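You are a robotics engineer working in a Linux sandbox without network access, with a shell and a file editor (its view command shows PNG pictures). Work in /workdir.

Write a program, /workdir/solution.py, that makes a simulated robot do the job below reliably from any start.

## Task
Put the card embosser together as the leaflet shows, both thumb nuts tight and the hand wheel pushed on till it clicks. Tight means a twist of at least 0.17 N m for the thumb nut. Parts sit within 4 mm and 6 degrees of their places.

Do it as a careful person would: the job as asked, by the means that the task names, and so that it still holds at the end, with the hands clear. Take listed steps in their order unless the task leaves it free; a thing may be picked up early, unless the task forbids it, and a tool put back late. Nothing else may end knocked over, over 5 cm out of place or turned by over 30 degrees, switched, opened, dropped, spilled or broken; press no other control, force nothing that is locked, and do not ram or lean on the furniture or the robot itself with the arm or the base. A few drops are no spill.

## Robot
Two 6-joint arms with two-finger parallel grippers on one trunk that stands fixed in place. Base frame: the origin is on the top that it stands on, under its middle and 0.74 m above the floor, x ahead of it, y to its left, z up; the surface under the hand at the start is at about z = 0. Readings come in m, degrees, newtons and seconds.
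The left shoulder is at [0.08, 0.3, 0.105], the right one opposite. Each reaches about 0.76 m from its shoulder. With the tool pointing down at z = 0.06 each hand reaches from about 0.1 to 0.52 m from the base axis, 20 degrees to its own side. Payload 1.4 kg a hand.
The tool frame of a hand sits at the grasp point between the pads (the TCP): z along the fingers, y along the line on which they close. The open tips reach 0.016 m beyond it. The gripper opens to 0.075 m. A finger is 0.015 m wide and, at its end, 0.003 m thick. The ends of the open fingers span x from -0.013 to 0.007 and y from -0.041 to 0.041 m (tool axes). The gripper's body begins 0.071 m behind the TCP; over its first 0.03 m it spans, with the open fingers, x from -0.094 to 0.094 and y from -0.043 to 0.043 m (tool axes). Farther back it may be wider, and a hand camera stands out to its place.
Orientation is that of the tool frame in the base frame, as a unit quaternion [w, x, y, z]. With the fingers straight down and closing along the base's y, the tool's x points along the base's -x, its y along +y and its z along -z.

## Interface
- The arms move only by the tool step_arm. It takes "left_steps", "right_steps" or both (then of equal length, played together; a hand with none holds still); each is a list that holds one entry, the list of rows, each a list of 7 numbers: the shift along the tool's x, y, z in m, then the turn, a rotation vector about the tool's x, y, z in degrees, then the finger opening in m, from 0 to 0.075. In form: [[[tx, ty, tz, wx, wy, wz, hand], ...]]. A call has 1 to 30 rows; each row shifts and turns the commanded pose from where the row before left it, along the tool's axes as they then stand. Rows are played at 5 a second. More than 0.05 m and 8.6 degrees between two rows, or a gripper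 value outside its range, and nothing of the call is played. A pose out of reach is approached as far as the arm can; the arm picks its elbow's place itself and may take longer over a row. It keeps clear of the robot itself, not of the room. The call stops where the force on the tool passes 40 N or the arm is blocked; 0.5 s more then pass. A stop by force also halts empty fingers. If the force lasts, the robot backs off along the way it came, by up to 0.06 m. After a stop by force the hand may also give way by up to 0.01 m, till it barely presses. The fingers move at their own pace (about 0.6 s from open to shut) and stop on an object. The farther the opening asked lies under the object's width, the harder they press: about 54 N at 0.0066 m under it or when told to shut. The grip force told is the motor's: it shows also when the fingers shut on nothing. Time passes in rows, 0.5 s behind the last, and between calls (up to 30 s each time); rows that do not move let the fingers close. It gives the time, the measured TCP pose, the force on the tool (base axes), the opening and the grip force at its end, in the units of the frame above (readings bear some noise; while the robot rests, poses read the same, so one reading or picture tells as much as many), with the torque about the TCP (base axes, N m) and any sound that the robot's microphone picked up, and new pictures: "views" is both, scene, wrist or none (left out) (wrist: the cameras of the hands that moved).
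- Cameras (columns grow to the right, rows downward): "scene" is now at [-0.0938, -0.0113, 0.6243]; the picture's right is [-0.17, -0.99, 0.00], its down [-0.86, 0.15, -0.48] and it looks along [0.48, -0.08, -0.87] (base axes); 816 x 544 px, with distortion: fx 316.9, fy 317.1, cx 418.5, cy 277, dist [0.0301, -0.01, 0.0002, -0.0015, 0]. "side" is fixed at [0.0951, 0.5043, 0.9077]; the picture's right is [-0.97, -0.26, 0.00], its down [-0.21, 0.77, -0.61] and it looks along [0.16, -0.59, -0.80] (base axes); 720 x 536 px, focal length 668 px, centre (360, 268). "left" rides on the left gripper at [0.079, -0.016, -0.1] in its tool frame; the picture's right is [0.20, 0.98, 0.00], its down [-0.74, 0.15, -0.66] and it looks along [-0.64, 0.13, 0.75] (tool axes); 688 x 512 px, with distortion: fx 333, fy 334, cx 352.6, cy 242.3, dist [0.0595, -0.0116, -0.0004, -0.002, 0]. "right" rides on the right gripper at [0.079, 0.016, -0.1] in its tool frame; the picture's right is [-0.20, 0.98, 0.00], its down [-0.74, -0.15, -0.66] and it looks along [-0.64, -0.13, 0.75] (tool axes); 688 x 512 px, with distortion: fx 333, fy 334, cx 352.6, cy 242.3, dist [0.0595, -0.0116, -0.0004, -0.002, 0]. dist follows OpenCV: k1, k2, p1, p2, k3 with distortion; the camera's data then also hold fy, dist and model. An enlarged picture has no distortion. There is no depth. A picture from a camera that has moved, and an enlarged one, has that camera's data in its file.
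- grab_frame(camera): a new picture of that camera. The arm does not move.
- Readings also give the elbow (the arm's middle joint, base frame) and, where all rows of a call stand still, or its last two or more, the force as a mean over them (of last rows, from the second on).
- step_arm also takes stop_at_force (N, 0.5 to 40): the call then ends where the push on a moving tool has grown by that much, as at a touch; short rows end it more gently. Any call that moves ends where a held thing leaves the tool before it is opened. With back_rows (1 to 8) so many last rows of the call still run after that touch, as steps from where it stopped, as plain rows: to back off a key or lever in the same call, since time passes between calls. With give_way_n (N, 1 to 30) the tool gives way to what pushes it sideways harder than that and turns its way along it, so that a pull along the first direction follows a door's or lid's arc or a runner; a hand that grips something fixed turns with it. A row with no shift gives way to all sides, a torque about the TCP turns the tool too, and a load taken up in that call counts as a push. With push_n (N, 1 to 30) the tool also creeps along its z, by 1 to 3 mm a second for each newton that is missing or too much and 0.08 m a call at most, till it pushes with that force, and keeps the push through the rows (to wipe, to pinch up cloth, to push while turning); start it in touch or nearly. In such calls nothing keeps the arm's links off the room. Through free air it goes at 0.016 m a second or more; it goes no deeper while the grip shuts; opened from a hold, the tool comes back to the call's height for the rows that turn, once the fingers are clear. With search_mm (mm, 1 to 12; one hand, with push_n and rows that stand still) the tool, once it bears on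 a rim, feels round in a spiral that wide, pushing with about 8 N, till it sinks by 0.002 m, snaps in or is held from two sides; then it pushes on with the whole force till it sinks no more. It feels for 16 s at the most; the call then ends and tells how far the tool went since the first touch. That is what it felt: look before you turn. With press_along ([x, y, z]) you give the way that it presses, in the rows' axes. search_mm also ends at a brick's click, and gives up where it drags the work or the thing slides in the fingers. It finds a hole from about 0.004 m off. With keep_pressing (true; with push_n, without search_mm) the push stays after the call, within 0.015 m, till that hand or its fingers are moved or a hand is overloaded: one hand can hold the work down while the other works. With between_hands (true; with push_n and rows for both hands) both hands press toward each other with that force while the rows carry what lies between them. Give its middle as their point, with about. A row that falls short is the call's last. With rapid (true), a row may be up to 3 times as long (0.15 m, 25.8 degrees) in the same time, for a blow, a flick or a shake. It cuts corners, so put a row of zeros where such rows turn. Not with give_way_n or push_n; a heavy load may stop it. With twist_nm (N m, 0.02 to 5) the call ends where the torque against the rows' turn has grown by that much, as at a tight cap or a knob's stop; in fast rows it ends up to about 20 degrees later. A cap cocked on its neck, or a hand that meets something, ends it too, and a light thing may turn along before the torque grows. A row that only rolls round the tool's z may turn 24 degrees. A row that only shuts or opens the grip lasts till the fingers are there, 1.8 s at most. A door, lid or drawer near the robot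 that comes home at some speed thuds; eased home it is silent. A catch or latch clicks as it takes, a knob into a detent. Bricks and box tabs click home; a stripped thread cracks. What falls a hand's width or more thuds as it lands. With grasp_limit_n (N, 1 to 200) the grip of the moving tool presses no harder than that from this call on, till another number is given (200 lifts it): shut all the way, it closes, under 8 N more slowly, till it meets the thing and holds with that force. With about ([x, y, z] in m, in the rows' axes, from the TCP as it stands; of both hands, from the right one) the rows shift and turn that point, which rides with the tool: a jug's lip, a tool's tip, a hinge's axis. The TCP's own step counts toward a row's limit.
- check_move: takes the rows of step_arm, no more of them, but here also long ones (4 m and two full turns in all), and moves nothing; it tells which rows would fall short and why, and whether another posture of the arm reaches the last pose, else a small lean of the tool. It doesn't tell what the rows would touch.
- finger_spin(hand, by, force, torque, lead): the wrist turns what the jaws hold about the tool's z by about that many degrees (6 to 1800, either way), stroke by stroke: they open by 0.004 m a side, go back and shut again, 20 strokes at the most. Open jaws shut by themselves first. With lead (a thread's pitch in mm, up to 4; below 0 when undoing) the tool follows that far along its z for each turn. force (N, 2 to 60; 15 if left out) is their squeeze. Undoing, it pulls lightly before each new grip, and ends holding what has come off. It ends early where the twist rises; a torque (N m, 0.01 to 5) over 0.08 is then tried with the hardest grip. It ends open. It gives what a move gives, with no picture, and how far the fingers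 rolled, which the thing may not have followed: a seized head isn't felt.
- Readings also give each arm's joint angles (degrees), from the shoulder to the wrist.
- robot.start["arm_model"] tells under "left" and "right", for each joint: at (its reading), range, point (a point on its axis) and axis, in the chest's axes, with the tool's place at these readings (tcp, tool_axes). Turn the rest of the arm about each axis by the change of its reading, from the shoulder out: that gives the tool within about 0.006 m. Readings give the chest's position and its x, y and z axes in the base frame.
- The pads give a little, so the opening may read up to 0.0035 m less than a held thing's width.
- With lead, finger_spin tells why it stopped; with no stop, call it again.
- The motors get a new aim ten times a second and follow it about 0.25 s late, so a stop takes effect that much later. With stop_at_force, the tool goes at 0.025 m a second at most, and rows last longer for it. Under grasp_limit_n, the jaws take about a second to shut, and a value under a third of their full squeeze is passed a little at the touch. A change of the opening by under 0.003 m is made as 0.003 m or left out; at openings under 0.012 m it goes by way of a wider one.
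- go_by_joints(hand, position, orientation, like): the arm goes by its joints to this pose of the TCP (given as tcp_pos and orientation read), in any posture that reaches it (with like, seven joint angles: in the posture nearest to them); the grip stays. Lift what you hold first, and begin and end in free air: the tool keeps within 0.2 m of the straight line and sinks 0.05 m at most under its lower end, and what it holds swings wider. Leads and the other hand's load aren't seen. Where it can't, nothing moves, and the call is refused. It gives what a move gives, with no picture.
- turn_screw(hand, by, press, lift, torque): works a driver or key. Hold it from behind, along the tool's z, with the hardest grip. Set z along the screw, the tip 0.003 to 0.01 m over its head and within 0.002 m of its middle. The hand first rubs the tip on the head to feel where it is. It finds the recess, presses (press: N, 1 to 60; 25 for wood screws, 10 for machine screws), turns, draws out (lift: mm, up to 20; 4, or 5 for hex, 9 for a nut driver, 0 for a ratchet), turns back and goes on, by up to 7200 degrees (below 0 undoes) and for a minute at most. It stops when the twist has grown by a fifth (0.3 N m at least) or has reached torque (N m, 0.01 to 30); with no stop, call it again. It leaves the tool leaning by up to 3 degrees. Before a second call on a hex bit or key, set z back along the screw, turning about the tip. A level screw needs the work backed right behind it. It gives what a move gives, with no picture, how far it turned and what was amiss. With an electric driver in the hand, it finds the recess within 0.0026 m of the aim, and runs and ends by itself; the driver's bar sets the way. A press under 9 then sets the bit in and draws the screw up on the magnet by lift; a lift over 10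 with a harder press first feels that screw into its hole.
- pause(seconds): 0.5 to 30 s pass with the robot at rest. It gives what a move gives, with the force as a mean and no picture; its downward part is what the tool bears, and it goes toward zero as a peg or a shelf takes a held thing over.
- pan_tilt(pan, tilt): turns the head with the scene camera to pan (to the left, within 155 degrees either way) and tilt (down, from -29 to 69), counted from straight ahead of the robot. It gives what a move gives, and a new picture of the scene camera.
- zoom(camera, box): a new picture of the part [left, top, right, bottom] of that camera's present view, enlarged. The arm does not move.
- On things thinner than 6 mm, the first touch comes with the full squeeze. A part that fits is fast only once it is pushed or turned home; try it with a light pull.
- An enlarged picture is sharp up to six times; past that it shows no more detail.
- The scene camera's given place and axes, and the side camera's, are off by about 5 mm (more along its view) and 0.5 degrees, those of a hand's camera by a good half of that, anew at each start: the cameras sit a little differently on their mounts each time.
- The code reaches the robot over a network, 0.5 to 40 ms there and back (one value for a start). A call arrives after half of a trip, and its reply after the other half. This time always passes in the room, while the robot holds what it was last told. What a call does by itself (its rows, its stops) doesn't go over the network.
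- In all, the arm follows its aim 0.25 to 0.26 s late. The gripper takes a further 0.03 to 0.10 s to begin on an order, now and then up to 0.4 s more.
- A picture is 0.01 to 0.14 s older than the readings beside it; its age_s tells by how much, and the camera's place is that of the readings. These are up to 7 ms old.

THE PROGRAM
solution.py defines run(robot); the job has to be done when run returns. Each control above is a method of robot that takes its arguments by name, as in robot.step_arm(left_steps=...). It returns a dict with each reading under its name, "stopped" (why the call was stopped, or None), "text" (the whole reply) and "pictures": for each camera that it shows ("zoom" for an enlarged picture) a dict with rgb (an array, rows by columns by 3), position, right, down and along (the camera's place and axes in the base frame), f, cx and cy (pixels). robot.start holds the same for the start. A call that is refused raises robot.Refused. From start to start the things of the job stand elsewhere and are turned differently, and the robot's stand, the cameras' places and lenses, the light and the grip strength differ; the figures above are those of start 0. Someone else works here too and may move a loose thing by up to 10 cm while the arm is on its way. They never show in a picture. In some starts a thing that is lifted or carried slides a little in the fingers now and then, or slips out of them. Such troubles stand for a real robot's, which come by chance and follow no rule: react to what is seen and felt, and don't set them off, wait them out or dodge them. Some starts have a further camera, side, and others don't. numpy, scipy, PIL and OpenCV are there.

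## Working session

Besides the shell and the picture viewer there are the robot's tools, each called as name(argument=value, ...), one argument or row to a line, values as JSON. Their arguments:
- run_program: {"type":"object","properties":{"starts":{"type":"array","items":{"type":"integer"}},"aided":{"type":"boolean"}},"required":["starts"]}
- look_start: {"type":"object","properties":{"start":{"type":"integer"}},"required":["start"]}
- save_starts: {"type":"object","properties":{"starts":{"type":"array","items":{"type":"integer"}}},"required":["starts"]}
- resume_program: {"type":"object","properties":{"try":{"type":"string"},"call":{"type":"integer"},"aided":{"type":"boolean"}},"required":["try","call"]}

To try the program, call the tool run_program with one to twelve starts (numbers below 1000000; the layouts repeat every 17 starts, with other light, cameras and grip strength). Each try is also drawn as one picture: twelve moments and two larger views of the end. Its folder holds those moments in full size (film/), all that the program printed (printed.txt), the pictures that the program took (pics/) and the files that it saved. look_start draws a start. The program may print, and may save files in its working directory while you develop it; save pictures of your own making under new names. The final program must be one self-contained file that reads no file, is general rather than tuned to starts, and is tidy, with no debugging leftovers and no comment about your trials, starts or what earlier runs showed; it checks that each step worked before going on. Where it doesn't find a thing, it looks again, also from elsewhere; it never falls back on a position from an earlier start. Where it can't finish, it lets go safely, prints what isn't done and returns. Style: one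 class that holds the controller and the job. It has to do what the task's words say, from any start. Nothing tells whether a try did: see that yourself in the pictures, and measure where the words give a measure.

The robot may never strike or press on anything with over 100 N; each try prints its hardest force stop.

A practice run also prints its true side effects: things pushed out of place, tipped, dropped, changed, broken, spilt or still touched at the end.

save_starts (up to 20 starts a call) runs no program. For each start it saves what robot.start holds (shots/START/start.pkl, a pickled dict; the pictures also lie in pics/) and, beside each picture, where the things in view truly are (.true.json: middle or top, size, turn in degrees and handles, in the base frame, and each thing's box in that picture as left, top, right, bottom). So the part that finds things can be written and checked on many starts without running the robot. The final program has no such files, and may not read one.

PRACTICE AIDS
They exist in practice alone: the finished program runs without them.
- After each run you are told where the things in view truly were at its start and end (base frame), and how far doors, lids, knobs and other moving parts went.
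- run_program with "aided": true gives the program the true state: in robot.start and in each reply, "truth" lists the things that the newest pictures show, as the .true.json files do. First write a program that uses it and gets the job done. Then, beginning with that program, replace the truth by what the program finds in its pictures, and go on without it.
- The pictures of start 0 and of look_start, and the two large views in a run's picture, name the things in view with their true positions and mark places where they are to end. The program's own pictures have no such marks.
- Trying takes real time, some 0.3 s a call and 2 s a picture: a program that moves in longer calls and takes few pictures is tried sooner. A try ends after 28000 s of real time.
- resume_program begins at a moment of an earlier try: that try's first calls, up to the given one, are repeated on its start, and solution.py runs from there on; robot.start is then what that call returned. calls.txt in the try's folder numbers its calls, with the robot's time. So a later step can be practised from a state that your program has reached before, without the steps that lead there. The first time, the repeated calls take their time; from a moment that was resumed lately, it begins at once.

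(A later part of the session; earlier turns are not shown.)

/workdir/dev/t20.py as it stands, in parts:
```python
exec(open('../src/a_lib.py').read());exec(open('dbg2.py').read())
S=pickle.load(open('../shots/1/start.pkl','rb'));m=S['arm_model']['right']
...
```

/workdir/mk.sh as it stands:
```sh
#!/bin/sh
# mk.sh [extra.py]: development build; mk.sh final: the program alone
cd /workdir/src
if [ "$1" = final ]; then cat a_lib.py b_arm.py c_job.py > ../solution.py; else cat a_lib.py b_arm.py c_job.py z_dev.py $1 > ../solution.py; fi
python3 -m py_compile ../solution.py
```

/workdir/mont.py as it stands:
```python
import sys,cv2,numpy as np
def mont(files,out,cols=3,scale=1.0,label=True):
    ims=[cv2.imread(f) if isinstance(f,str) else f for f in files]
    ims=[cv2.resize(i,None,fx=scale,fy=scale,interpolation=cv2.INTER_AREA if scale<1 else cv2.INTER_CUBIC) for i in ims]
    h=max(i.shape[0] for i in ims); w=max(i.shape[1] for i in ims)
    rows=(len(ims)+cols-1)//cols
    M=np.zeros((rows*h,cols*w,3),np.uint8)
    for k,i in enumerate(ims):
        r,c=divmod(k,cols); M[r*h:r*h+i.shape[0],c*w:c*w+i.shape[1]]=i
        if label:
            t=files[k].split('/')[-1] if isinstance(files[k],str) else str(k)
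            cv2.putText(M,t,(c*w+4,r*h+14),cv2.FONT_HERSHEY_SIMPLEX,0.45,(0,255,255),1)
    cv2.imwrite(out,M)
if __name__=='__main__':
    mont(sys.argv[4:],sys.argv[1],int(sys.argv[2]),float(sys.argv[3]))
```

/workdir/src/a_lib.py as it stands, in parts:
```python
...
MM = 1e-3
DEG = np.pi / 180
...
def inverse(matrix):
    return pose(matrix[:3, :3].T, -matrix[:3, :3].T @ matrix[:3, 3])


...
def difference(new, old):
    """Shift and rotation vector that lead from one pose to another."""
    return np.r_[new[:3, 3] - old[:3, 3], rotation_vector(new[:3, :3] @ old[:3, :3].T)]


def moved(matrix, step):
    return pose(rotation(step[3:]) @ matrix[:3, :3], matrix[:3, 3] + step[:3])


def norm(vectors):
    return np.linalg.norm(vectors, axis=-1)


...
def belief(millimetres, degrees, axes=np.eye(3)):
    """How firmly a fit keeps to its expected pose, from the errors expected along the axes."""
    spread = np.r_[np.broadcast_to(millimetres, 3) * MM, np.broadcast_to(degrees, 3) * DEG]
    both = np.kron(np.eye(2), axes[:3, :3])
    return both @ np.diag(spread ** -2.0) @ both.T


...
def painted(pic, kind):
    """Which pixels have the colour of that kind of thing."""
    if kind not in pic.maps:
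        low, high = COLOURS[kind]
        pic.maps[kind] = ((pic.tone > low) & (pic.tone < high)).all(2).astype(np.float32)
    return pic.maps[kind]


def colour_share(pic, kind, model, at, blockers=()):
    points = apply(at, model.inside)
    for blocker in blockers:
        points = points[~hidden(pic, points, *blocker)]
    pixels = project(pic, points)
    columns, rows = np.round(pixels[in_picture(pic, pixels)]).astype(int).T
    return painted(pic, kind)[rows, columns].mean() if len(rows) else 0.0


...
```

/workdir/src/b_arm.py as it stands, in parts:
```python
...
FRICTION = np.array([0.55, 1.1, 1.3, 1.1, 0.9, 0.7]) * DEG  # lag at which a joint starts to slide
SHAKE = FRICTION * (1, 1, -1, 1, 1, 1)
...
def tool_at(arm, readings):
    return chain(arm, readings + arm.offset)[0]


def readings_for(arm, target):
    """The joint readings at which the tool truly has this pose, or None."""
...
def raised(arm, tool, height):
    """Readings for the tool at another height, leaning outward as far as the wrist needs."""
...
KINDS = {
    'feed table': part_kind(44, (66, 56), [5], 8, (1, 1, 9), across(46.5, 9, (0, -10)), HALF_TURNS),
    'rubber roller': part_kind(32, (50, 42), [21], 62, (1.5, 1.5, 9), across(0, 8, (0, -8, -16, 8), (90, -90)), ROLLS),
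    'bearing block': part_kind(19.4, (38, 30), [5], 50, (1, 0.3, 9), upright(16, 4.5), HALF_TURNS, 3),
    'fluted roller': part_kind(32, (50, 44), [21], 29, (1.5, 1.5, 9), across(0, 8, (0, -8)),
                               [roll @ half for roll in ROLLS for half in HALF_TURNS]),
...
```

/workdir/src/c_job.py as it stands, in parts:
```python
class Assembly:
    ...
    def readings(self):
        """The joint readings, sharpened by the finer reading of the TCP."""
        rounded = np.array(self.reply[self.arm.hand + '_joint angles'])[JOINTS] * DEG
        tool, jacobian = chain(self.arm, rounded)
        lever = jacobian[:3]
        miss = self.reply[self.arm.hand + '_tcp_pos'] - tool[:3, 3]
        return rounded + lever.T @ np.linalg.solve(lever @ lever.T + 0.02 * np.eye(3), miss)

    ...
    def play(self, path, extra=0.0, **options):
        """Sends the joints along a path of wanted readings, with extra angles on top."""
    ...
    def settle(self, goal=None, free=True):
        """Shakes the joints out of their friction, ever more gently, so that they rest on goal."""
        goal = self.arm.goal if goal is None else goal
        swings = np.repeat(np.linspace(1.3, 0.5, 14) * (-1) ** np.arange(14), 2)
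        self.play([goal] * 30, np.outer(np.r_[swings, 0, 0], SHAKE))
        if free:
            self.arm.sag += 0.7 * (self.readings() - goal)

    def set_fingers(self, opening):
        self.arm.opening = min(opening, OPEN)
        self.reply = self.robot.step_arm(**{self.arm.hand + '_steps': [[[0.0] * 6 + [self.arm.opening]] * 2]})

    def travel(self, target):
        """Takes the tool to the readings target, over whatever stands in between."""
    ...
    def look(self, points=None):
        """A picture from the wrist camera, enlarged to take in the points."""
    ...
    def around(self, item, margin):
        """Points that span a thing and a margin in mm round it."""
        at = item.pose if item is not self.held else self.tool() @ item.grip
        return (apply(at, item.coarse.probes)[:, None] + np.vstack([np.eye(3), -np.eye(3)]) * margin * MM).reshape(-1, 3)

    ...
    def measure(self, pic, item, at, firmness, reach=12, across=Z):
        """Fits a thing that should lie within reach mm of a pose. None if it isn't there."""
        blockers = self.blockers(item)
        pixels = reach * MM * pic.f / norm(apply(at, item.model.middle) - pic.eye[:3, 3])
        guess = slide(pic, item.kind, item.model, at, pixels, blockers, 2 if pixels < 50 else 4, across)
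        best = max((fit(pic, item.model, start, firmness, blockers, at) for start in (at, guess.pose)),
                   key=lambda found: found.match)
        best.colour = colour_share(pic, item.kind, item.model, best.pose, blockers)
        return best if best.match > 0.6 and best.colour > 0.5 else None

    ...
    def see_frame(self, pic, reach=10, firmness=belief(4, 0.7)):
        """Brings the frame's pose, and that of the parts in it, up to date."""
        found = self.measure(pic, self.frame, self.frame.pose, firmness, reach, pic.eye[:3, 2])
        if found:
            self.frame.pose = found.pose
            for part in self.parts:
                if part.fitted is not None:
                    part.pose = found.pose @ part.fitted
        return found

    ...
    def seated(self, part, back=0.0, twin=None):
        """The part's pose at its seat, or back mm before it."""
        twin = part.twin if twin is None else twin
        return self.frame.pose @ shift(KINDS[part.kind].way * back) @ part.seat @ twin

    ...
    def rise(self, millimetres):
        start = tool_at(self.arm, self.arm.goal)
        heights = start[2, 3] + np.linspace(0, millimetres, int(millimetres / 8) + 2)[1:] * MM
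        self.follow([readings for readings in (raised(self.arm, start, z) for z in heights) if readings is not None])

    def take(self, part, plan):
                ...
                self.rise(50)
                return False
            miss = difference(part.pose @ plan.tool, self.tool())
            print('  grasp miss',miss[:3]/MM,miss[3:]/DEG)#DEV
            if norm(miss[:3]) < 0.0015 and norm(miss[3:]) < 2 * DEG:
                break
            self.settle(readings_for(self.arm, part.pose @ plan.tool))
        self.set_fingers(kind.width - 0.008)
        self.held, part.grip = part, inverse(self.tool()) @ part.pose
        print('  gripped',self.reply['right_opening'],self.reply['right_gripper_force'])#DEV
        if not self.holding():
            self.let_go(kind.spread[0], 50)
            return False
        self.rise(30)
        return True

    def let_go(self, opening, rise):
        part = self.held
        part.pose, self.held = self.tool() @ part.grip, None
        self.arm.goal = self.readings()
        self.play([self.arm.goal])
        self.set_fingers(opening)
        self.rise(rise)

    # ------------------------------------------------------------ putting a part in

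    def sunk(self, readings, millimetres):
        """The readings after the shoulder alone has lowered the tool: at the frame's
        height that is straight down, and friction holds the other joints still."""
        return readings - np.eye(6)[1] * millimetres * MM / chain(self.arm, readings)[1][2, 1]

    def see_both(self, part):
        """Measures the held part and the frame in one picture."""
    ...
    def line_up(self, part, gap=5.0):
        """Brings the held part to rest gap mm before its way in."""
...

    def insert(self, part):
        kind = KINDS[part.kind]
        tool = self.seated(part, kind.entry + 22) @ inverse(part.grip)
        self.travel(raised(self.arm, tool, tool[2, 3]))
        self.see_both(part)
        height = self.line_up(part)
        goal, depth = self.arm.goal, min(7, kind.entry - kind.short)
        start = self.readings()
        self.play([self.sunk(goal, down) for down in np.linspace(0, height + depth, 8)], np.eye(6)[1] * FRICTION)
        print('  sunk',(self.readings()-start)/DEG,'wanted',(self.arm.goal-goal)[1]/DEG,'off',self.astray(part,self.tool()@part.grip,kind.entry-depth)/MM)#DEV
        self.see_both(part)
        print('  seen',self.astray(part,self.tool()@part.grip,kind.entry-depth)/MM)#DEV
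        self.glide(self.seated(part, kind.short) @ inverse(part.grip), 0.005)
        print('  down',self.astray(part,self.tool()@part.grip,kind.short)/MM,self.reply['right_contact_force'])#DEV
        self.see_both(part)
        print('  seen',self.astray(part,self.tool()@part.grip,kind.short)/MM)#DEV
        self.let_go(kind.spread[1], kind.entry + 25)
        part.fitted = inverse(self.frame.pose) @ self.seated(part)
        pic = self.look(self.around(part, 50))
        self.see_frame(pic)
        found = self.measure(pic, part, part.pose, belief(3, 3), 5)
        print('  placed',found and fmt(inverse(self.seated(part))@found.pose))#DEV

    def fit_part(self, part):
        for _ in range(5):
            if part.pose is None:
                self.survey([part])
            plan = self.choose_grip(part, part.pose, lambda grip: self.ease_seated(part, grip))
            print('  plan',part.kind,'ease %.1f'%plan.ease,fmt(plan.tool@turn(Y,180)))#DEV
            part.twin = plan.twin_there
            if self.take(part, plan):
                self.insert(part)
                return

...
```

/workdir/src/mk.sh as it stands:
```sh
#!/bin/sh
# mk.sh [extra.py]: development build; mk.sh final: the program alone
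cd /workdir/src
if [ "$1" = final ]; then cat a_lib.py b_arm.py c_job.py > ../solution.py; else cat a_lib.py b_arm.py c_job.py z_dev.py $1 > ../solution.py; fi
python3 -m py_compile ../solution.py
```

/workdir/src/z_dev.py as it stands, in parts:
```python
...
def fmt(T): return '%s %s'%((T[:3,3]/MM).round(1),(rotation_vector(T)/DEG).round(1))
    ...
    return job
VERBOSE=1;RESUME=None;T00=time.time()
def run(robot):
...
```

View /workdir/v/a.jpg

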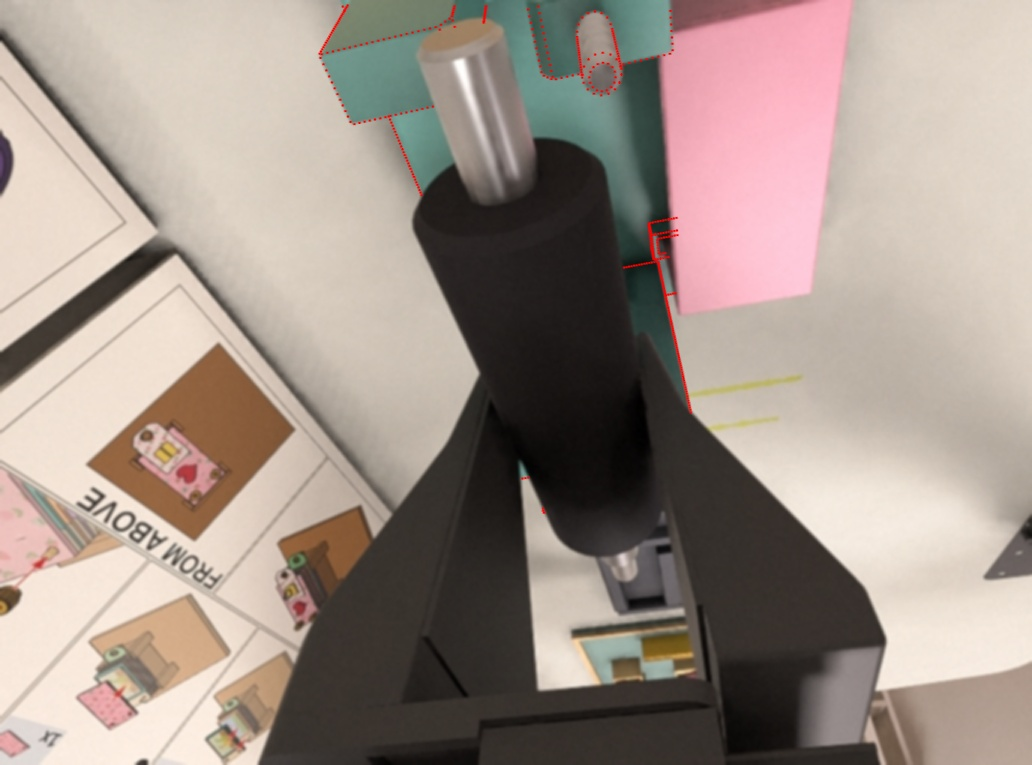

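```bash
cd /workdir && python3 - <<'EOF'
import re
p='src/a_lib.py';s=open(p).read()
s=s.replace("""    return painted(pic, kind)[rows, columns].mean() if len(rows) else 0.0""","""    return painted(pic, kind)[rows, columns].mean() if len(rows) else 0.0""")
open(p,'w').write(s)
p='src/c_job.py';s=open(p).read()
s=s.replace("return best if best.match > 0.6 and best.colour > 0.5 else None","return best if best.match > 0.6 and (best.colour > 0.5 or item is self.frame) else None")
open(p,'w').write(s)
EOF
cat > res.sh <<'EOF'
#!/bin/sh
# res.sh RUN CALL [extra.py]
cd /workdir/src
printf "RESUME='/workdir/runs/$1/s%03d.pkl'\n" $2 > /tmp/res.py
[ -n "$3" ] && cat $3 >> /tmp/res.py
../mk.sh /tmp/res.py
EOF
chmod +x res.sh; ./res.sh 012_start1 45; tail -2 solution.py; sed -n 44,47p runs/012_start1/calls.txt | cut -c1-150
```

```text
def main(job): job.run()
RESUME='/workdir/runs/012_start1/s045.pkl'
44 95.5 s step_arm
45 95.6 s zoom
46 101.9 s step_arm
47 101.9 s zoom
```

resume_program(
  try="012_start1",
  call=45,
)

```text
start 1: the program ran to its end; ended at 280 s after 83 calls; force stops 0; side effects: emboss block is still touched; picture: runs/013_start1/film.png
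truly, at the start (base frame, m): rubber roller middle [0.406, -0.261, 0.022], turned -179.0 degrees; fluted roller middle [0.469, -0.27, 0.022], turned -179.0 degrees; bearing block middle [0.281, -0.28, 0.016], turned -89.0 degrees; pressure block middle [0.234, -0.281, 0.015], turned -89.0 degrees; bearing block middle [0.281, -0.325, 0.016], turned -89.0 degrees; pressure block middle [0.234, -0.326, 0.015], turned -89.0 degrees; bridge plate middle [0.338, -0.227, 0.018], turned -89.0 degrees; feed table middle [0.247, -0.199, 0.03], turned -89.0 degrees; thumb nut middle [0.284, -0.371, 0.013], turned -89.0 degrees; thumb nut middle [0.234, -0.372, 0.013], turned -89.0 degrees; hand wheel middle [0.34, -0.355, 0.032], turned 1.0 degrees; parts board middle [0.356, -0.267, 0.007], turned -89.0 degrees; tie ribbon middle [0.364, 0.105, 0.001]; leaflet middle [0.634, -0.27, 0.133], turned -90.0 degrees; leaflet middle [0.634, 0.16, 0.133], turned -90.0 degrees; leaflet middle [0.634, 0.59, 0.133], turned -90.0 degrees
truly, at the end (base frame, m): rubber roller middle [0.38, -0.056, 0.046], turned -180.0 degrees; fluted roller middle [0.469, -0.27, 0.022], turned -179.0 degrees; bearing block middle [0.38, -0.125, 0.062], turned -91.0 degrees; pressure block middle [0.234, -0.281, 0.015], turned -89.0 degrees; bearing block middle [0.38, -0.005, 0.062], turned -90.0 degrees; pressure block middle [0.234, -0.326, 0.015], turned -89.0 degrees; bridge plate middle [0.338, -0.227, 0.018], turned -89.0 degrees; feed table middle [0.326, -0.065, 0.038], turned -90.0 degrees; thumb nut middle [0.284, -0.371, 0.013], turned -89.0 degrees; thumb nut middle [0.234, -0.372, 0.013], turned -89.0 degrees; hand wheel middle [0.34, -0.355, 0.032], turned 1.0 degrees; tie ribbon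 middle [0.364, 0.105, 0.001]; leaflet middle [0.634, 0.16, 0.133], turned -90.0 degrees; parts board middle [0.356, -0.267, 0.007], turned -89.0 degrees; leaflet middle [0.634, -0.27, 0.133], turned -90.0 degrees; leaflet middle [0.634, 0.59, 0.133], turned -90.0 degrees
  -0.6]
   see 118 bearing block match 0.93 colour 0.94 share 0.77  moved [-0.5  0.1  0.6] [-0.3 -0.4 -0.2]
   see 118 frame match 0.92 colour 0.00 share 0.19  moved [-0.7  0.6  0.4] [0.  0.1 0. ]
  line up 118 height 1.9 off [ 0.63 -1.31 -0.15] joints [-0.09  0.34  0.19 -0.09  0.01  0.15] grip [ 3.7 -0.3 27.3] [   0.1 -167.    -1. ]
   see 120 bearing block match 0.94 colour 0.94 share 0.77  moved [-0.1  0.   0.1] [-0.  -0.1 -0.2]
   see 120 frame match 0.91 colour 1.00 share 0.19  moved [ 0.3 -0.5 -0.2] [ 0.1  0.1 -0. ]
  line up 120 height 4.3 off [ 0.22 -0.44 -0.13] joints [-0.08 -0.01  0.24 -0.17  0.15 -0.02] grip [ 3.8 -0.3 27.2] [   0.4 -167.    -1.1]
   see 122 bearing block match 0.92 colour 0.94 share 0.77  moved [-0.1  0.   0.2] [ 0.  -0.2 -0.1]
   see 122 frame match 0.91 colour 1.00 share 0.19  moved [ 0.1 -0.1  0.2] [-0.  -0.  -0.1]
  line up 122 height 5.8 off [-1.05 -0.52 -0.08] joints [ 0.03 -0.16  0.08  0.15  0.08  0.13] grip [ 3.8 -0.2 27. ] [   0.6 -167.2   -1. ]
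   see 124 bearing block match 0.92 colour 0.97 share 0.77  moved [ 0.   0.  -0.1] [0.  0.1 0.1]
   see 124 frame match 0.92 colour 1.00 share 0.18  moved [-0.2  0.1 -0.3] [0.  0.  0.1]
  line up 124 height 6.9 off [ 0.21 -0.31 -0.12] joints [-0.08 -0.43  0.33 -0.22 -0.16 -0.02] grip [ 3.8 -0.2 27.1] [   0.5 -167.2   -1. ]
  sunk [ 0.13  1.71  0.03 -0.07  0.09 -0.  ] wanted 1.9328100443249148 off [-0.16  0.32  1.52]
   see 126 bearing block match 0.92 colour 0.75 share 0.70  moved [-0.  -0.  -0.5] [0.1 2.1 0.1]
   see 126 frame match 0.88 colour 1.00 share 0.21  moved [-0.5  0.4 -0.5] [-0.1  0.1  0.1]
  seen [-0.06 -0.21  2.05]
  down [-0.23  1.5  -2.78] [4.1, 2.7, 1.0]
   see 128 bearing block NONE
   see 128 bearing block NONE
   see 128 bearing block NONE
   see 128 bearing block NONE
   see 128 bearing block NONE
Traceback (most recent call last):
  File "solution.py", line 1138, in run
    try: main(job)
         ~~~~^^^^^
  File "solution.py", line 1141, in main
    def main(job): job.run()
                   ~~~~~~~^^
  File "solution.py", line 1070, in run
    self.fit_part(part)
    ~~~~~~~~~~~~~^^^^^^
  File "solution.py", line 1059, in fit_part
    self.insert(part)
    ~~~~~~~~~~~^^^^^^
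  File "solution.py", line 1042, in insert
    self.see_both(part)
    ~~~~~~~~~~~~~^^^^^^
  File "solution.py", line 999, in see_both
    raise RuntimeError(f'the {part.kind} has left the fingers')
RuntimeError: the bearing block has left the fingers

== call 128 t 280 real 116 end
```

```bash
cd /workdir && grep -v "^   see" runs/013_start1/printed.txt | cut -c1-170 | head -60; cd runs/013_start1; ls o*.jpg | tr '\n' ' '
```

```text
== call 45 t 0 real 0 rubber roller
  plan rubber roller ease 1.2 [-0.  -1.3  7.6] [ 7.9 -7.9 89.8]
  grasp miss [-3.53  0.42 -7.39] [0.52 0.76 0.48]
  grasp miss [-2.59 -0.78 -1.34] [0.1  0.63 0.1 ]
  grasp miss [ 0.39 -0.72  0.01] [-0.07 -0.14 -0.22]
  gripped 0.0312 49.3
  line up 61 height -5.4 off [-0.67 -1.09  0.26] joints [-0.08  0.92  0.74 -0.35 -0.21 -0.07] grip [ 0.9 -0.1  8.6] [ 122.5 -122.1  -11. ]
  sunk [ 0.11  0.04 -0.04  0.    0.1   0.  ] wanted 0.24851471825874388 off [-0.96 -0.79  1.86]
  seen [-0.69 -1.09  1.95]
  down [-0.17  1.21  4.06] [0.1, -0.3, -0.1]
  seen [ 0.91 -0.42  4.53]
  placed [ 0.3 -1.7 -0.9] [ 1.3 -0.   0.3]
== call 69 t 143 real 31 bearing block
  plan bearing block ease 4.0 [-1.9  0.  27. ] [  0. -10.   0.]
  grasp miss [-3.09 -0.3  -7.5 ] [0.64 0.29 0.11]
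  grasp miss [-2.94 -0.2  -4.49] [-0.06  0.85  0.28]
  grasp miss [-1.29 -0.01 -1.94] [ 0.07  0.84 -0.05]
  gripped 0.0187 36.7
  line up 86 height 1.1 off [-1.51  1.84 -0.6 ] joints [-0.12  0.19  0.2  -0.13 -0.02 -0.2 ] grip [ 2.8 -0.2 28.2] [   0.4 -167.8    0. ]
  line up 88 height 4.8 off [-1.37 -0.45 -0.34] joints [-0.14  0.22  0.01  0.12 -0.16 -0.08] grip [ 3.1 -0.1 26.4] [   0.3 -169.7   -0.2]
  line up 90 height 5.0 off [ 0.29  0.96 -0.2 ] joints [ 0.23 -0.21  0.03 -0.01  0.2   0.15] grip [ 3.  -0.2 27.8] [   0.2 -168.9   -0.1]
  line up 92 height 3.5 off [-0.43  0.22 -0.17] joints [-0.13  0.46 -0.01 -0.03 -0.14  0.01] grip [ 3.1 -0.1 26.5] [   0.2 -169.6   -0.3]
  sunk [ 0.26  0.84  0.01 -0.02  0.12 -0.  ] wanted 1.747954515089432 off [-0.98  1.35  5.49]
  seen [-0.77  0.25  7.26]
  down [-0.15  0.46  4.07] [-0.1, -0.1, 0.8]
  seen [1.89 0.02 1.09]
  placed [ 0.8 -0.3 -1.3] [-1.  -0.4 -0.5]
== call 100 t 214 real 74 bearing block
  plan bearing block ease 3.6 [-2.9  0.  26.8] [  0. -15.   0.]
  grasp miss [-0.44  2.61 -4.69] [ 0.68 -0.41  0.39]
  grasp miss [-1.92  0.92 -1.87] [ 0.22  0.62 -0.1 ]
  grasp miss [ 0.23  0.21 -1.2 ] [-0.11 -0.05  0.12]
  gripped 0.0185 50.0
  line up 116 height 0.5 off [-2.78  5.26 -0.11] joints [ 0.15  0.33  0.14 -0.33 -0.06 -0.07] grip [ 3.4 -0.3 28. ] [  -0.2 -166.5   -0.6]
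  line up 118 height 1.9 off [ 0.63 -1.31 -0.15] joints [-0.09  0.34  0.19 -0.09  0.01  0.15] grip [ 3.7 -0.3 27.3] [   0.1 -167.    -1. ]
  line up 120 height 4.3 off [ 0.22 -0.44 -0.13] joints [-0.08 -0.01  0.24 -0.17  0.15 -0.02] grip [ 3.8 -0.3 27.2] [   0.4 -167.    -1.1]
  line up 122 height 5.8 off [-1.05 -0.52 -0.08] joints [ 0.03 -0.16  0.08  0.15  0.08  0.13] grip [ 3.8 -0.2 27. ] [   0.6 -167.2   -1. ]
  line up 124 height 6.9 off [ 0.21 -0.31 -0.12] joints [-0.08 -0.43  0.33 -0.22 -0.16 -0.02] grip [ 3.8 -0.2 27.1] [   0.5 -167.2   -1. ]
  sunk [ 0.13  1.71  0.03 -0.07  0.09 -0.  ] wanted 1.9328100443249148 off [-0.16  0.32  1.52]
  seen [-0.06 -0.21  2.05]
  down [-0.23  1.5  -2.78] [4.1, 2.7, 1.0]
Traceback (most recent call last):
  File "solution.py", line 1138, in run
    try: main(job)
         ~~~~^^^^^
  File "solution.py", line 1141, in main
    def main(job): job.run()
                   ~~~~~~~^^
  File "solution.py", line 1070, in run
    self.fit_part(part)
    ~~~~~~~~~~~~~^^^^^^
  File "solution.py", line 1059, in fit_part
    self.insert(part)
    ~~~~~~~~~~~^^^^^^
  File "solution.py", line 1042, in insert
    self.see_both(part)
    ~~~~~~~~~~~~~^^^^^^
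  File "solution.py", line 999, in see_both
    raise RuntimeError(f'the {part.kind} has left the fingers')
RuntimeError: the bearing block has left the fingers
o047.jpg o050.jpg o052.jpg o054.jpg o058.jpg o061.jpg o063.jpg o065.jpg o069.jpg o071.jpg o074.jpg o076.jpg o078.jpg o083.jpg o086.jpg o088.jpg o090.jpg o092.jpg o094.jpg o096.jpg o100.jpg o102.jpg o105.jpg o107.jpg o109.jpg o113.jpg o116.jpg o118.jpg o120.jpg o122.jpg o124.jpg o126.jpg o128.jpg 
```

```bash
cd /workdir/runs/013_start1; python3 ../../mont.py /workdir/v/a.jpg 3 0.75 o078.jpg o086.jpg o088.jpg o094.jpg o096.jpg o100.jpg o124.jpg o126.jpg o128.jpg
```

```text
(no output)
```

View /workdir/v/a.jpg

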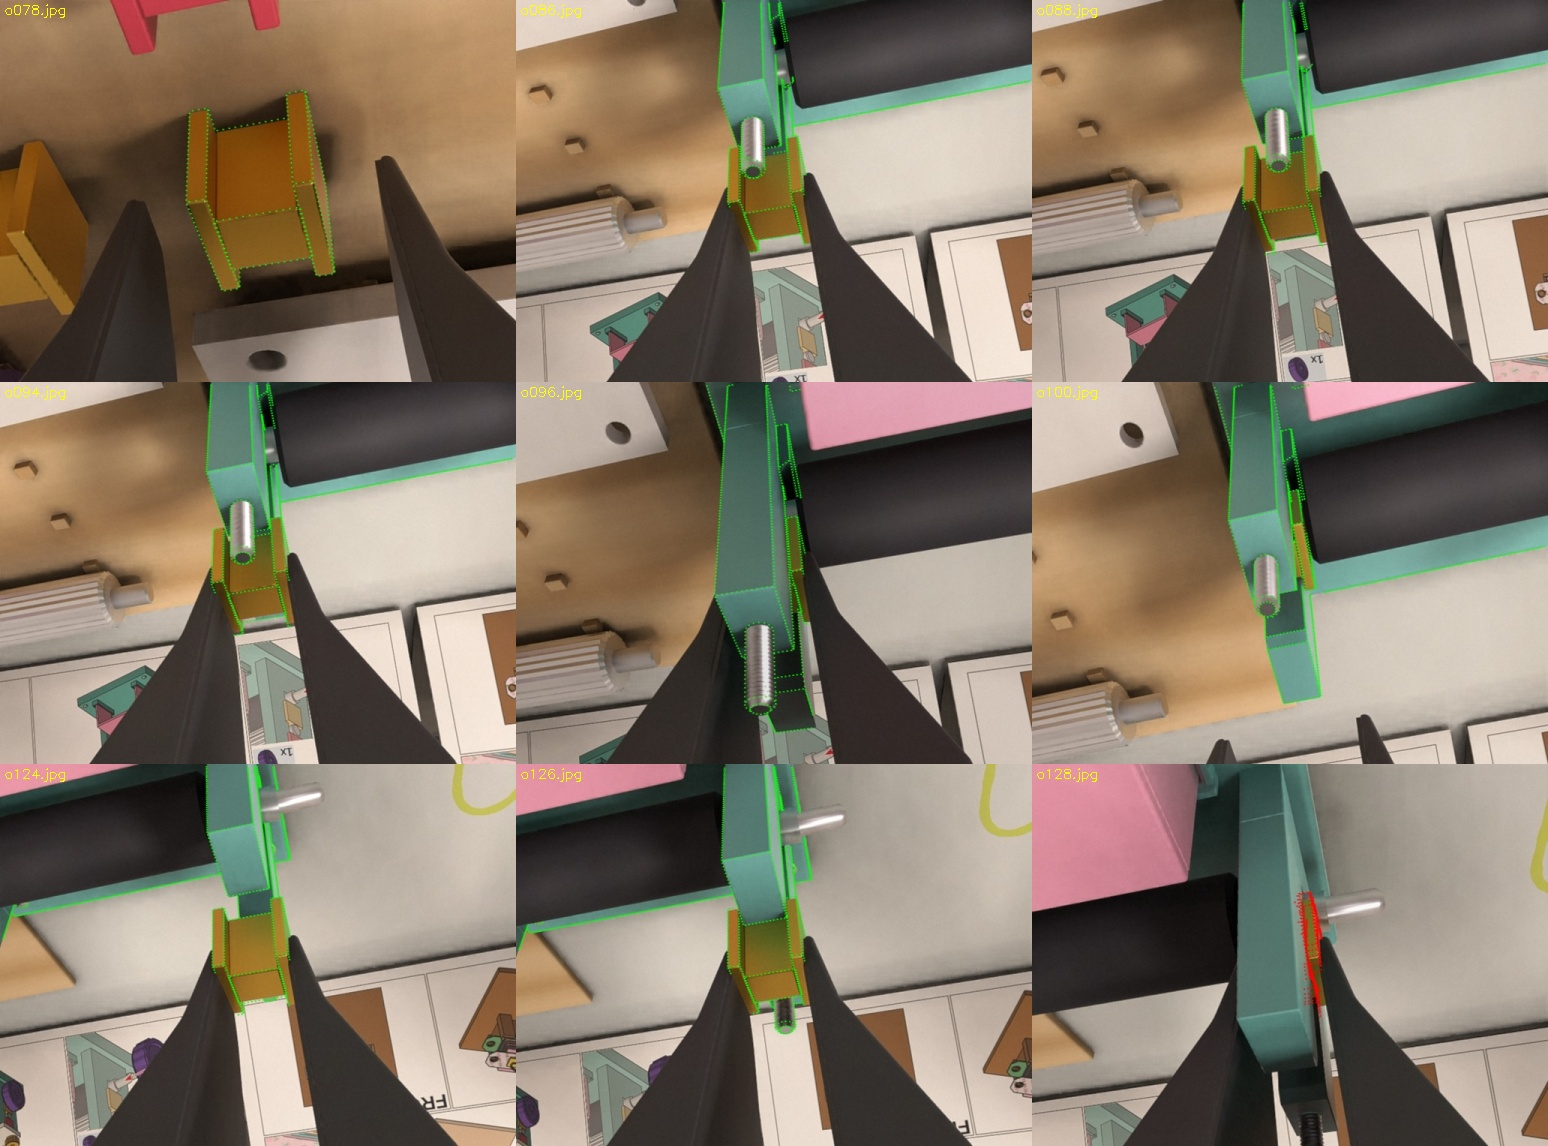

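```bash
cd /workdir && python3 - <<'EOF'
p='src/c_job.py';s=open(p).read()
a=s.index("    def insert(self, part):");b=s.index("    def fit_part(self, part):")
s=s[:a]+'''    def before_seat(self, part):
        """How many mm the held part still has to go."""
        return (inverse(self.seated(part)) @ self.tool() @ part.grip)[:3, 3] @ part.twin[:3, :3].T @ KINDS[part.kind].way / MM

    def work_in(self, part, back, shake=1.0):
        """Takes the held part to back mm before its seat, shaking the joints so that it finds its way."""
        start, goal = self.arm.goal, readings_for(self.arm, self.seated(part, back) @ inverse(part.grip))
        step = difference(tool_at(self.arm, goal), tool_at(self.arm, start))
        count = 2 * int(norm(step[:3]) / 0.008) + 4
        line = [readings_for(self.arm, moved(tool_at(self.arm, start), step * (i + 1) / count)) for i in range(count)]
        path = np.repeat(line + [goal] * 4, 2, axis=0)
        swings = np.repeat(np.r_[[shake] * count, 0.9, 0.7, 0.5, 0] * (-1) ** np.arange(count + 4), 2)
        self.play(path, np.outer(swings, SHAKE))

    def enter(self, part):
        """Lines the held part up and starts it on its way in. False if it stays out."""
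        kind = KINDS[part.kind]
        height = self.line_up(part)
        goal, depth = self.arm.goal, min(7, kind.entry - kind.short)
        start = self.readings()#DEV
        self.play([self.sunk(goal, down) for down in np.linspace(0, height + depth, 8)], np.eye(6)[1] * FRICTION * 1.25)
        print('  sunk',(self.readings()-start)/DEG,'wanted %.2f'%((self.arm.goal-goal)[1]/DEG),'in %.1f'%(kind.entry-self.before_seat(part)))#DEV
        for shake in (1.2, 1.7):
            if self.before_seat(part) < kind.entry - 4:
                break
            self.work_in(part, kind.entry - depth - 3, shake)
            print('  shaken',shake,'in %.1f'%(kind.entry-self.before_seat(part)))#DEV
        self.see_both(part)
        print('  seen in %.1f'%(kind.entry-self.before_seat(part)))#DEV
        return self.before_seat(part) < kind.entry - 3

    def insert(self, part):
        kind = KINDS[part.kind]
        tool = self.seated(part, kind.entry + 22) @ inverse(part.grip)
        self.travel(raised(self.arm, tool, tool[2, 3]))
        self.settle()
        self.see_both(part)
        for _ in range(4):
            if self.enter(part):
                break
            self.rise(12)
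        else:
            raise RuntimeError(f"the {part.kind} won't go in")
        self.work_in(part, kind.short or -4)
        print('  down %.1f'%self.before_seat(part),self.reply['right_contact_force'])#DEV
        self.see_frame(self.look())
        print('  seen %.1f'%self.before_seat(part))#DEV
        self.let_go(kind.spread[1], kind.entry + 25)
        part.fitted = inverse(self.frame.pose) @ self.seated(part)
        pic = self.look(self.around(part, 50))
        self.see_frame(pic)
        found = self.measure(pic, part, part.pose, belief(3, 3), 5)
        print('  placed',found and fmt(inverse(self.seated(part))@found.pose))#DEV

'''+s[b:]
s=s.replace("""        self.held, part.grip = part, inverse(self.tool()) @ part.pose
""","""        self.held, part.grip = part, inverse(self.tool()) @ part.pose
        self.arm.empty_sag = self.arm.sag.copy()
""")
s=s.replace("""        self.set_fingers(opening)
        self.rise(rise)
""","""        self.set_fingers(opening)
        self.arm.sag = self.arm.empty_sag
        self.rise(rise)
""")
s=s.replace("""        found = self.measure(pic, self.frame, self.frame.pose, firmness, reach, pic.eye[:3, 2])
""","""        found = self.measure(pic, self.frame, self.frame.pose, firmness, reach, pic.eye[:3, 2])
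""")
open(p,'w').write(s)
p='src/z_dev.py';s=open(p).read()
s=s.replace("VERBOSE=1;","VERBOSE=0;")
open(p,'w').write(s)
EOF
./res.sh 013_start1 100; ls runs/013_start1/s*; grep -c . runs/013_start1/calls.txt; sed -n 99,101p runs/013_start1/calls.txt
```

```text
runs/013_start1/s045.pkl
runs/013_start1/s069.pkl
runs/013_start1/s100.pkl
runs/013_start1/s128.pkl
runs/013_start1/solution.py
128
99 213.7 s step_arm
100 213.7 s zoom
101 217.3 s step_arm
```

resume_program(
  try="013_start1",
  call=100,
)

```text
start 1: the program ran to its end; ended at 526 s after 131 calls; force stops 1, the hardest at 42 N; side effects: emboss pad is still touched; picture: runs/014_start1/film.png
truly, at the start (base frame, m): rubber roller middle [0.406, -0.261, 0.022], turned -179.0 degrees; fluted roller middle [0.469, -0.27, 0.022], turned -179.0 degrees; bearing block middle [0.281, -0.28, 0.016], turned -89.0 degrees; pressure block middle [0.234, -0.281, 0.015], turned -89.0 degrees; bearing block middle [0.281, -0.325, 0.016], turned -89.0 degrees; pressure block middle [0.234, -0.326, 0.015], turned -89.0 degrees; bridge plate middle [0.338, -0.227, 0.018], turned -89.0 degrees; feed table middle [0.247, -0.199, 0.03], turned -89.0 degrees; thumb nut middle [0.284, -0.371, 0.013], turned -89.0 degrees; thumb nut middle [0.234, -0.372, 0.013], turned -89.0 degrees; hand wheel middle [0.34, -0.355, 0.032], turned 1.0 degrees; parts board middle [0.356, -0.267, 0.007], turned -89.0 degrees; tie ribbon middle [0.364, 0.105, 0.001]; leaflet middle [0.634, -0.27, 0.133], turned -90.0 degrees; leaflet middle [0.634, 0.16, 0.133], turned -90.0 degrees; leaflet middle [0.634, 0.59, 0.133], turned -90.0 degrees
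truly, at the end (base frame, m): rubber roller middle [0.38, -0.056, 0.046], turned 180.0 degrees; fluted roller middle [0.38, -0.066, 0.078], turned -180.0 degrees; bearing block middle [0.38, -0.125, 0.062], turned -90.0 degrees; pressure block middle [0.358, -0.019, 0.11], turned -91.0 degrees; bearing block middle [0.38, -0.005, 0.062], turned -90.0 degrees; pressure block middle [0.38, -0.125, 0.093], turned -90.0 degrees; bridge plate middle [0.338, -0.227, 0.018], turned -89.0 degrees; feed table middle [0.326, -0.065, 0.038], turned -90.0 degrees; thumb nut middle [0.284, -0.371, 0.013], turned -89.0 degrees; thumb nut middle [0.234, -0.372, 0.013], turned -89.0 degrees; hand wheel middle [0.34, -0.355, 0.032], turned 1.0 degrees; tie ribbon middle [0.364, 0.105, 0.001]; leaflet middle [0.634, 0.16, 0.133], turned -90.0 degrees; parts board middle [0.356, -0.267, 0.007], turned -89.0 degrees; leaflet middle [0.634, -0.27, 0.133], turned -90.0 degrees; leaflet middle [0.634, 0.59, 0.133], turned -90.0 degrees
rip [ 1.3 -0.3 25.1] [   0.1 -176.1   -0.4]
  ! 214 step_arm None right hand out of reach, approached as far as the arm can: row 1 (row 1: joint 4 at its end (1 is at the shoulder); short by 0.007 m and 3.0 degrees)
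  line up 215 height 10.0 off [-0.45 -1.07 -0.67] joints [ 0.57 -7.32 11.76 -7.67  1.35  0.88] grip [ 1.3 -0.3 25.2] [   0.2 -175.9   -0.3]
  line up 217 height -1.4 off [-6.95 -4.48  0.29] joints [ 0.11 -5.88 11.84 -6.49  0.36  0.44] grip [ 1.4 -0.3 25.2] [   0.1 -175.6   -0.3]
  line up 219 height -1.4 off [-7.45 -4.7   0.26] joints [ 0.09 -5.48 11.23 -6.02 -0.07  0.11] grip [ 1.4 -0.3 25.2] [   0.2 -175.6   -0.4]
  line up 221 height -1.5 off [-8.05 -5.31  0.56] joints [ 0.17 -7.7  15.07 -8.59 -0.2   0.2 ] grip [ 1.2 -0.4 25.3] [   0.3 -175.7   -0.6]
  line up 223 height -2.2 off [-10.19  -7.27   0.99] joints [ -0.03 -11.48  21.42 -12.93  -0.35   0.21] grip [ 1.2 -0.4 25.4] [   0.3 -175.8   -0.7]
  line up 225 height -2.0 off [-13.65  -9.93   1.97] joints [ -0.06 -18.32  32.64 -21.09  -0.58   0.69] grip [ 1.1 -0.4 25.4] [   0.5 -175.9   -0.8]
  line up 228 height -1.2 off [-17.81 -11.71   3.36] joints [ -0.52 -28.53  49.35 -35.35  -1.73   1.67] grip [ 1.2 -0.4 25.8] [   0.6 -173.3   -0.2]
  ! 229 step_arm stopped in row 5 (right hand): the force on the tool passed its limit at 42 N (the readings are from after the stop); the commanded pose is now the measured one stops so far: 1, the hardest at 42 N | stopped in row 5 (right hand): the force on the tool passed its limit at 42 N (the readings are from after the stop); the commanded pose is now the measured one
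  ! 230 step_arm None stops so far: 1, the hardest at 42 N
   see 231 frame NONE
Traceback (most recent call last):
  File "solution.py", line 1171, in run
    try: main(job)
         ~~~~^^^^^
  File "solution.py", line 1174, in main
    def main(job): job.run()
                   ~~~~~~~^^
  File "solution.py", line 1103, in run
    self.fit_part(part)
    ~~~~~~~~~~~~~^^^^^^
  File "solution.py", line 1092, in fit_part
    self.insert(part)
    ~~~~~~~~~~~^^^^^^
  File "solution.py", line 1068, in insert
    if self.enter(part):
       ~~~~~~~~~~^^^^^^
  File "solution.py", line 1047, in enter
    height = self.line_up(part)
  File "solution.py", line 1022, in line_up
    self.see_both(part)
    ~~~~~~~~~~~~~^^^^^^
  File "solution.py", line 1003, in see_both
    raise RuntimeError("the frame isn't to be seen")
RuntimeError: the frame isn't to be seen

== call 231 t 526 real 185 end
```

```bash
cd /workdir && cut -c1-190 runs/014_start1/printed.txt | head -78
```

```text
== call 100 t 0 real 0 bearing block
  plan bearing block ease 3.6 [-2.9  0.  26.8] [  0. -15.   0.]
  grasp miss [ 0.04  2.46 -3.94] [0.59 0.18 0.2 ]
  grasp miss [-1.71  0.72 -1.75] [0.07 0.04 0.02]
  grasp miss [-1.39  0.31 -1.11] [ 0.13  0.21 -0.21]
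  gripped 0.0185 49.4
  line up 118 height 3.7 off [ 0.57 -0.36 -0.07] joints [-0.02  0.28 -0.12 -0.08 -0.08 -0.05] grip [ 2.4 -0.3 26.4] [   0.6 -167.3   -1.2]
  line up 120 height 4.2 off [-0.07 -1.21 -0.11] joints [0.02 0.05 0.12 0.15 0.06 0.03] grip [ 2.5 -0.3 26.3] [   0.6 -167.2   -1.3]
  line up 122 height 3.0 off [-0.21 -0.98 -0.09] joints [-0.04  0.22  0.08  0.11  0.18  0.03] grip [ 2.5 -0.3 26.3] [   0.6 -167.3   -1.3]
  line up 124 height 5.4 off [-0.02  0.63 -0.08] joints [-0.01  0.05 -0.13 -0.05 -0.08  0.04] grip [ 2.6 -0.3 26.2] [   0.6 -167.3   -1.3]
  line up 126 height 4.0 off [-0.27  0.84 -0.09] joints [-0.    0.06  0.1  -0.23 -0.17 -0.14] grip [ 2.5 -0.3 26.2] [   0.6 -167.3   -1.3]
  line up 128 height 4.1 off [-0.25 -0.24 -0.07] joints [ 0.01 -0.06  0.29 -0.06  0.    0.03] grip [ 2.5 -0.3 26.3] [   0.4 -167.2   -1.2]
  sunk [ 0.05  1.08 -0.02 -0.01 -0.02  0.  ] wanted 1.54 in 3.7
  shaken 1.2 in 14.6
  seen in 14.8
  down 0.5 [0.5, 0.7, -1.8]
  seen -0.3
  placed [ 0.7 -0.6 -1. ] [-2.3 -0.1 -0.8]
== call 138 t 313 real 59 fluted roller
  plan fluted roller ease 3.5 [-0.  -0.   7.7] [ 0. -0. 90.]
  grasp miss [-2.2   4.07 -2.54] [-0.67  0.45  0.62]
  grasp miss [-0.43  0.01  3.97] [-0.23  0.38 -0.13]
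  grasp miss [ 0.17  0.27 -0.  ] [-0.09  0.13  0.12]
  gripped 0.0312 49.4
  line up 155 height 1.8 off [-2.11 -0.7  -0.37] joints [-0.03  0.31  0.18  0.16 -0.36  0.18] grip [-0.1 -0.2  7.9] [ 127.  -126.6    0.4]
  line up 157 height 1.9 off [-0.47  0.02 -0.21] joints [-0.01  0.35  0.13 -0.07 -0.19 -0.12] grip [-0.1 -0.1  8. ] [ 126.9 -126.5    0.6]
  sunk [ 0.05  0.24  0.02 -0.04  0.02  0.  ] wanted 1.37 in -0.3
  shaken 1.2 in 9.0
  seen in 9.0
  down 1.4 [-1.3, -0.3, -2.5]
  seen 1.8
  placed [ 0.3 -0.8 -0.8] [-1.3  0.5 -0. ]
== call 166 t 377 real 97 pressure block
  plan pressure block ease -2.0 [-0.   0.  25.7] [ 0. -0.  0.]
  grasp miss [-0.1   0.88 -2.84] [-0.04 -0.81  0.73]
  grasp miss [-1.57  1.1  -0.1 ] [ 0.04 -0.01 -0.15]
  grasp miss [-0.12  0.15 -0.97] [ 0.09  0.08 -0.17]
  gripped 0.0185 49.7
  line up 183 height 6.0 off [ 0.05  0.57 -0.11] joints [ 0.07 -0.29  0.29 -0.15 -0.04  0.1 ] grip [-0.3 -0.2 27. ] [ -0.5 179.7   0.1]
  line up 185 height 2.4 off [-1.2   0.03 -0.08] joints [ 0.09  0.25  0.32 -0.05 -0.02 -0.01] grip [-0.2 -0.1 27. ] [ -0.5 179.9  -0.3]
  line up 187 height 3.3 off [ 0.74 -0.05 -0.09] joints [ 0.02  0.3  -0.06 -0.12  0.01  0.03] grip [-0.3 -0.2 26.9] [ -0.5 179.7   0.1]
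  sunk [-0.08  0.96 -0.03  0.02  0.04 -0.  ] wanted 1.72 in 2.4
  shaken 1.2 in 12.2
  seen in 12.5
  down 2.0 [-1.0, -0.3, -0.8]
  seen 1.4
  placed [ 0.5  0.2 -1.7] [-0.1 -0.8 -0.1]
== call 196 t 446 real 137 pressure block
  plan pressure block ease -13.5 [-1.   0.  25.7] [ 0. -5.  0.]
  grasp miss [-1.03 -1.39 -1.94] [-0.37 -0.18  0.11]
  grasp miss [-0.92 -0.33  1.01] [-0.06  0.02  0.14]
  gripped 0.0185 50.3
  ! 209 step_arm None right hand out of reach, approached as far as the arm can: row 3 (row 3: joint 4 at its end (1 is at the shoulder); short by 0.004 m and 3.0 degrees)
  line up 211 height 16.8 off [ 3.9   2.73 -1.02] joints [ -0.12  -9.33  13.79 -10.02  -0.28  -0.1 ] grip [ 1.3 -0.3 25.1] [   0.1 -176.1   -0.3]
  ! 212 step_arm None right hand out of reach, approached as far as the arm can: row 1 (row 1: joint 4 at its end (1 is at the shoulder); short by 0.006 m and 3.0 degrees)
  line up 213 height 16.8 off [ 3.68  2.65 -1.01] joints [ 0.49 -7.25 10.12 -7.71  1.13  0.84] grip [ 1.3 -0.3 25.1] [   0.1 -176.1   -0.4]
  ! 214 step_arm None right hand out of reach, approached as far as the arm can: row 1 (row 1: joint 4 at its end (1 is at the shoulder); short by 0.007 m and 3.0 degrees)
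  line up 215 height 10.0 off [-0.45 -1.07 -0.67] joints [ 0.57 -7.32 11.76 -7.67  1.35  0.88] grip [ 1.3 -0.3 25.2] [   0.2 -175.9   -0.3]
  line up 217 height -1.4 off [-6.95 -4.48  0.29] joints [ 0.11 -5.88 11.84 -6.49  0.36  0.44] grip [ 1.4 -0.3 25.2] [   0.1 -175.6   -0.3]
  line up 219 height -1.4 off [-7.45 -4.7   0.26] joints [ 0.09 -5.48 11.23 -6.02 -0.07  0.11] grip [ 1.4 -0.3 25.2] [   0.2 -175.6   -0.4]
  line up 221 height -1.5 off [-8.05 -5.31  0.56] joints [ 0.17 -7.7  15.07 -8.59 -0.2   0.2 ] grip [ 1.2 -0.4 25.3] [   0.3 -175.7   -0.6]
  line up 223 height -2.2 off [-10.19  -7.27   0.99] joints [ -0.03 -11.48  21.42 -12.93  -0.35   0.21] grip [ 1.2 -0.4 25.4] [   0.3 -175.8   -0.7]
  line up 225 height -2.0 off [-13.65  -9.93   1.97] joints [ -0.06 -18.32  32.64 -21.09  -0.58   0.69] grip [ 1.1 -0.4 25.4] [   0.5 -175.9   -0.8]
  line up 228 height -1.2 off [-17.81 -11.71   3.36] joints [ -0.52 -28.53  49.35 -35.35  -1.73   1.67] grip [ 1.2 -0.4 25.8] [   0.6 -173.3   -0.2]
  ! 229 step_arm stopped in row 5 (right hand): the force on the tool passed its limit at 42 N (the readings are from after the stop); the commanded pose is now the measured one stops so far
  ! 230 step_arm None stops so far: 1, the hardest at 42 N
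   see 231 frame NONE
Traceback (most recent call last):
  File "solution.py", line 1171, in run
    try: main(job)
         ~~~~^^^^^
  File "solution.py", line 1174, in main
    def main(job): job.run()
                   ~~~~~~~^^
  File "solution.py", line 1103, in run
    self.fit_part(part)
    ~~~~~~~~~~~~~^^^^^^
  File "solution.py", line 1092, in fit_part
```

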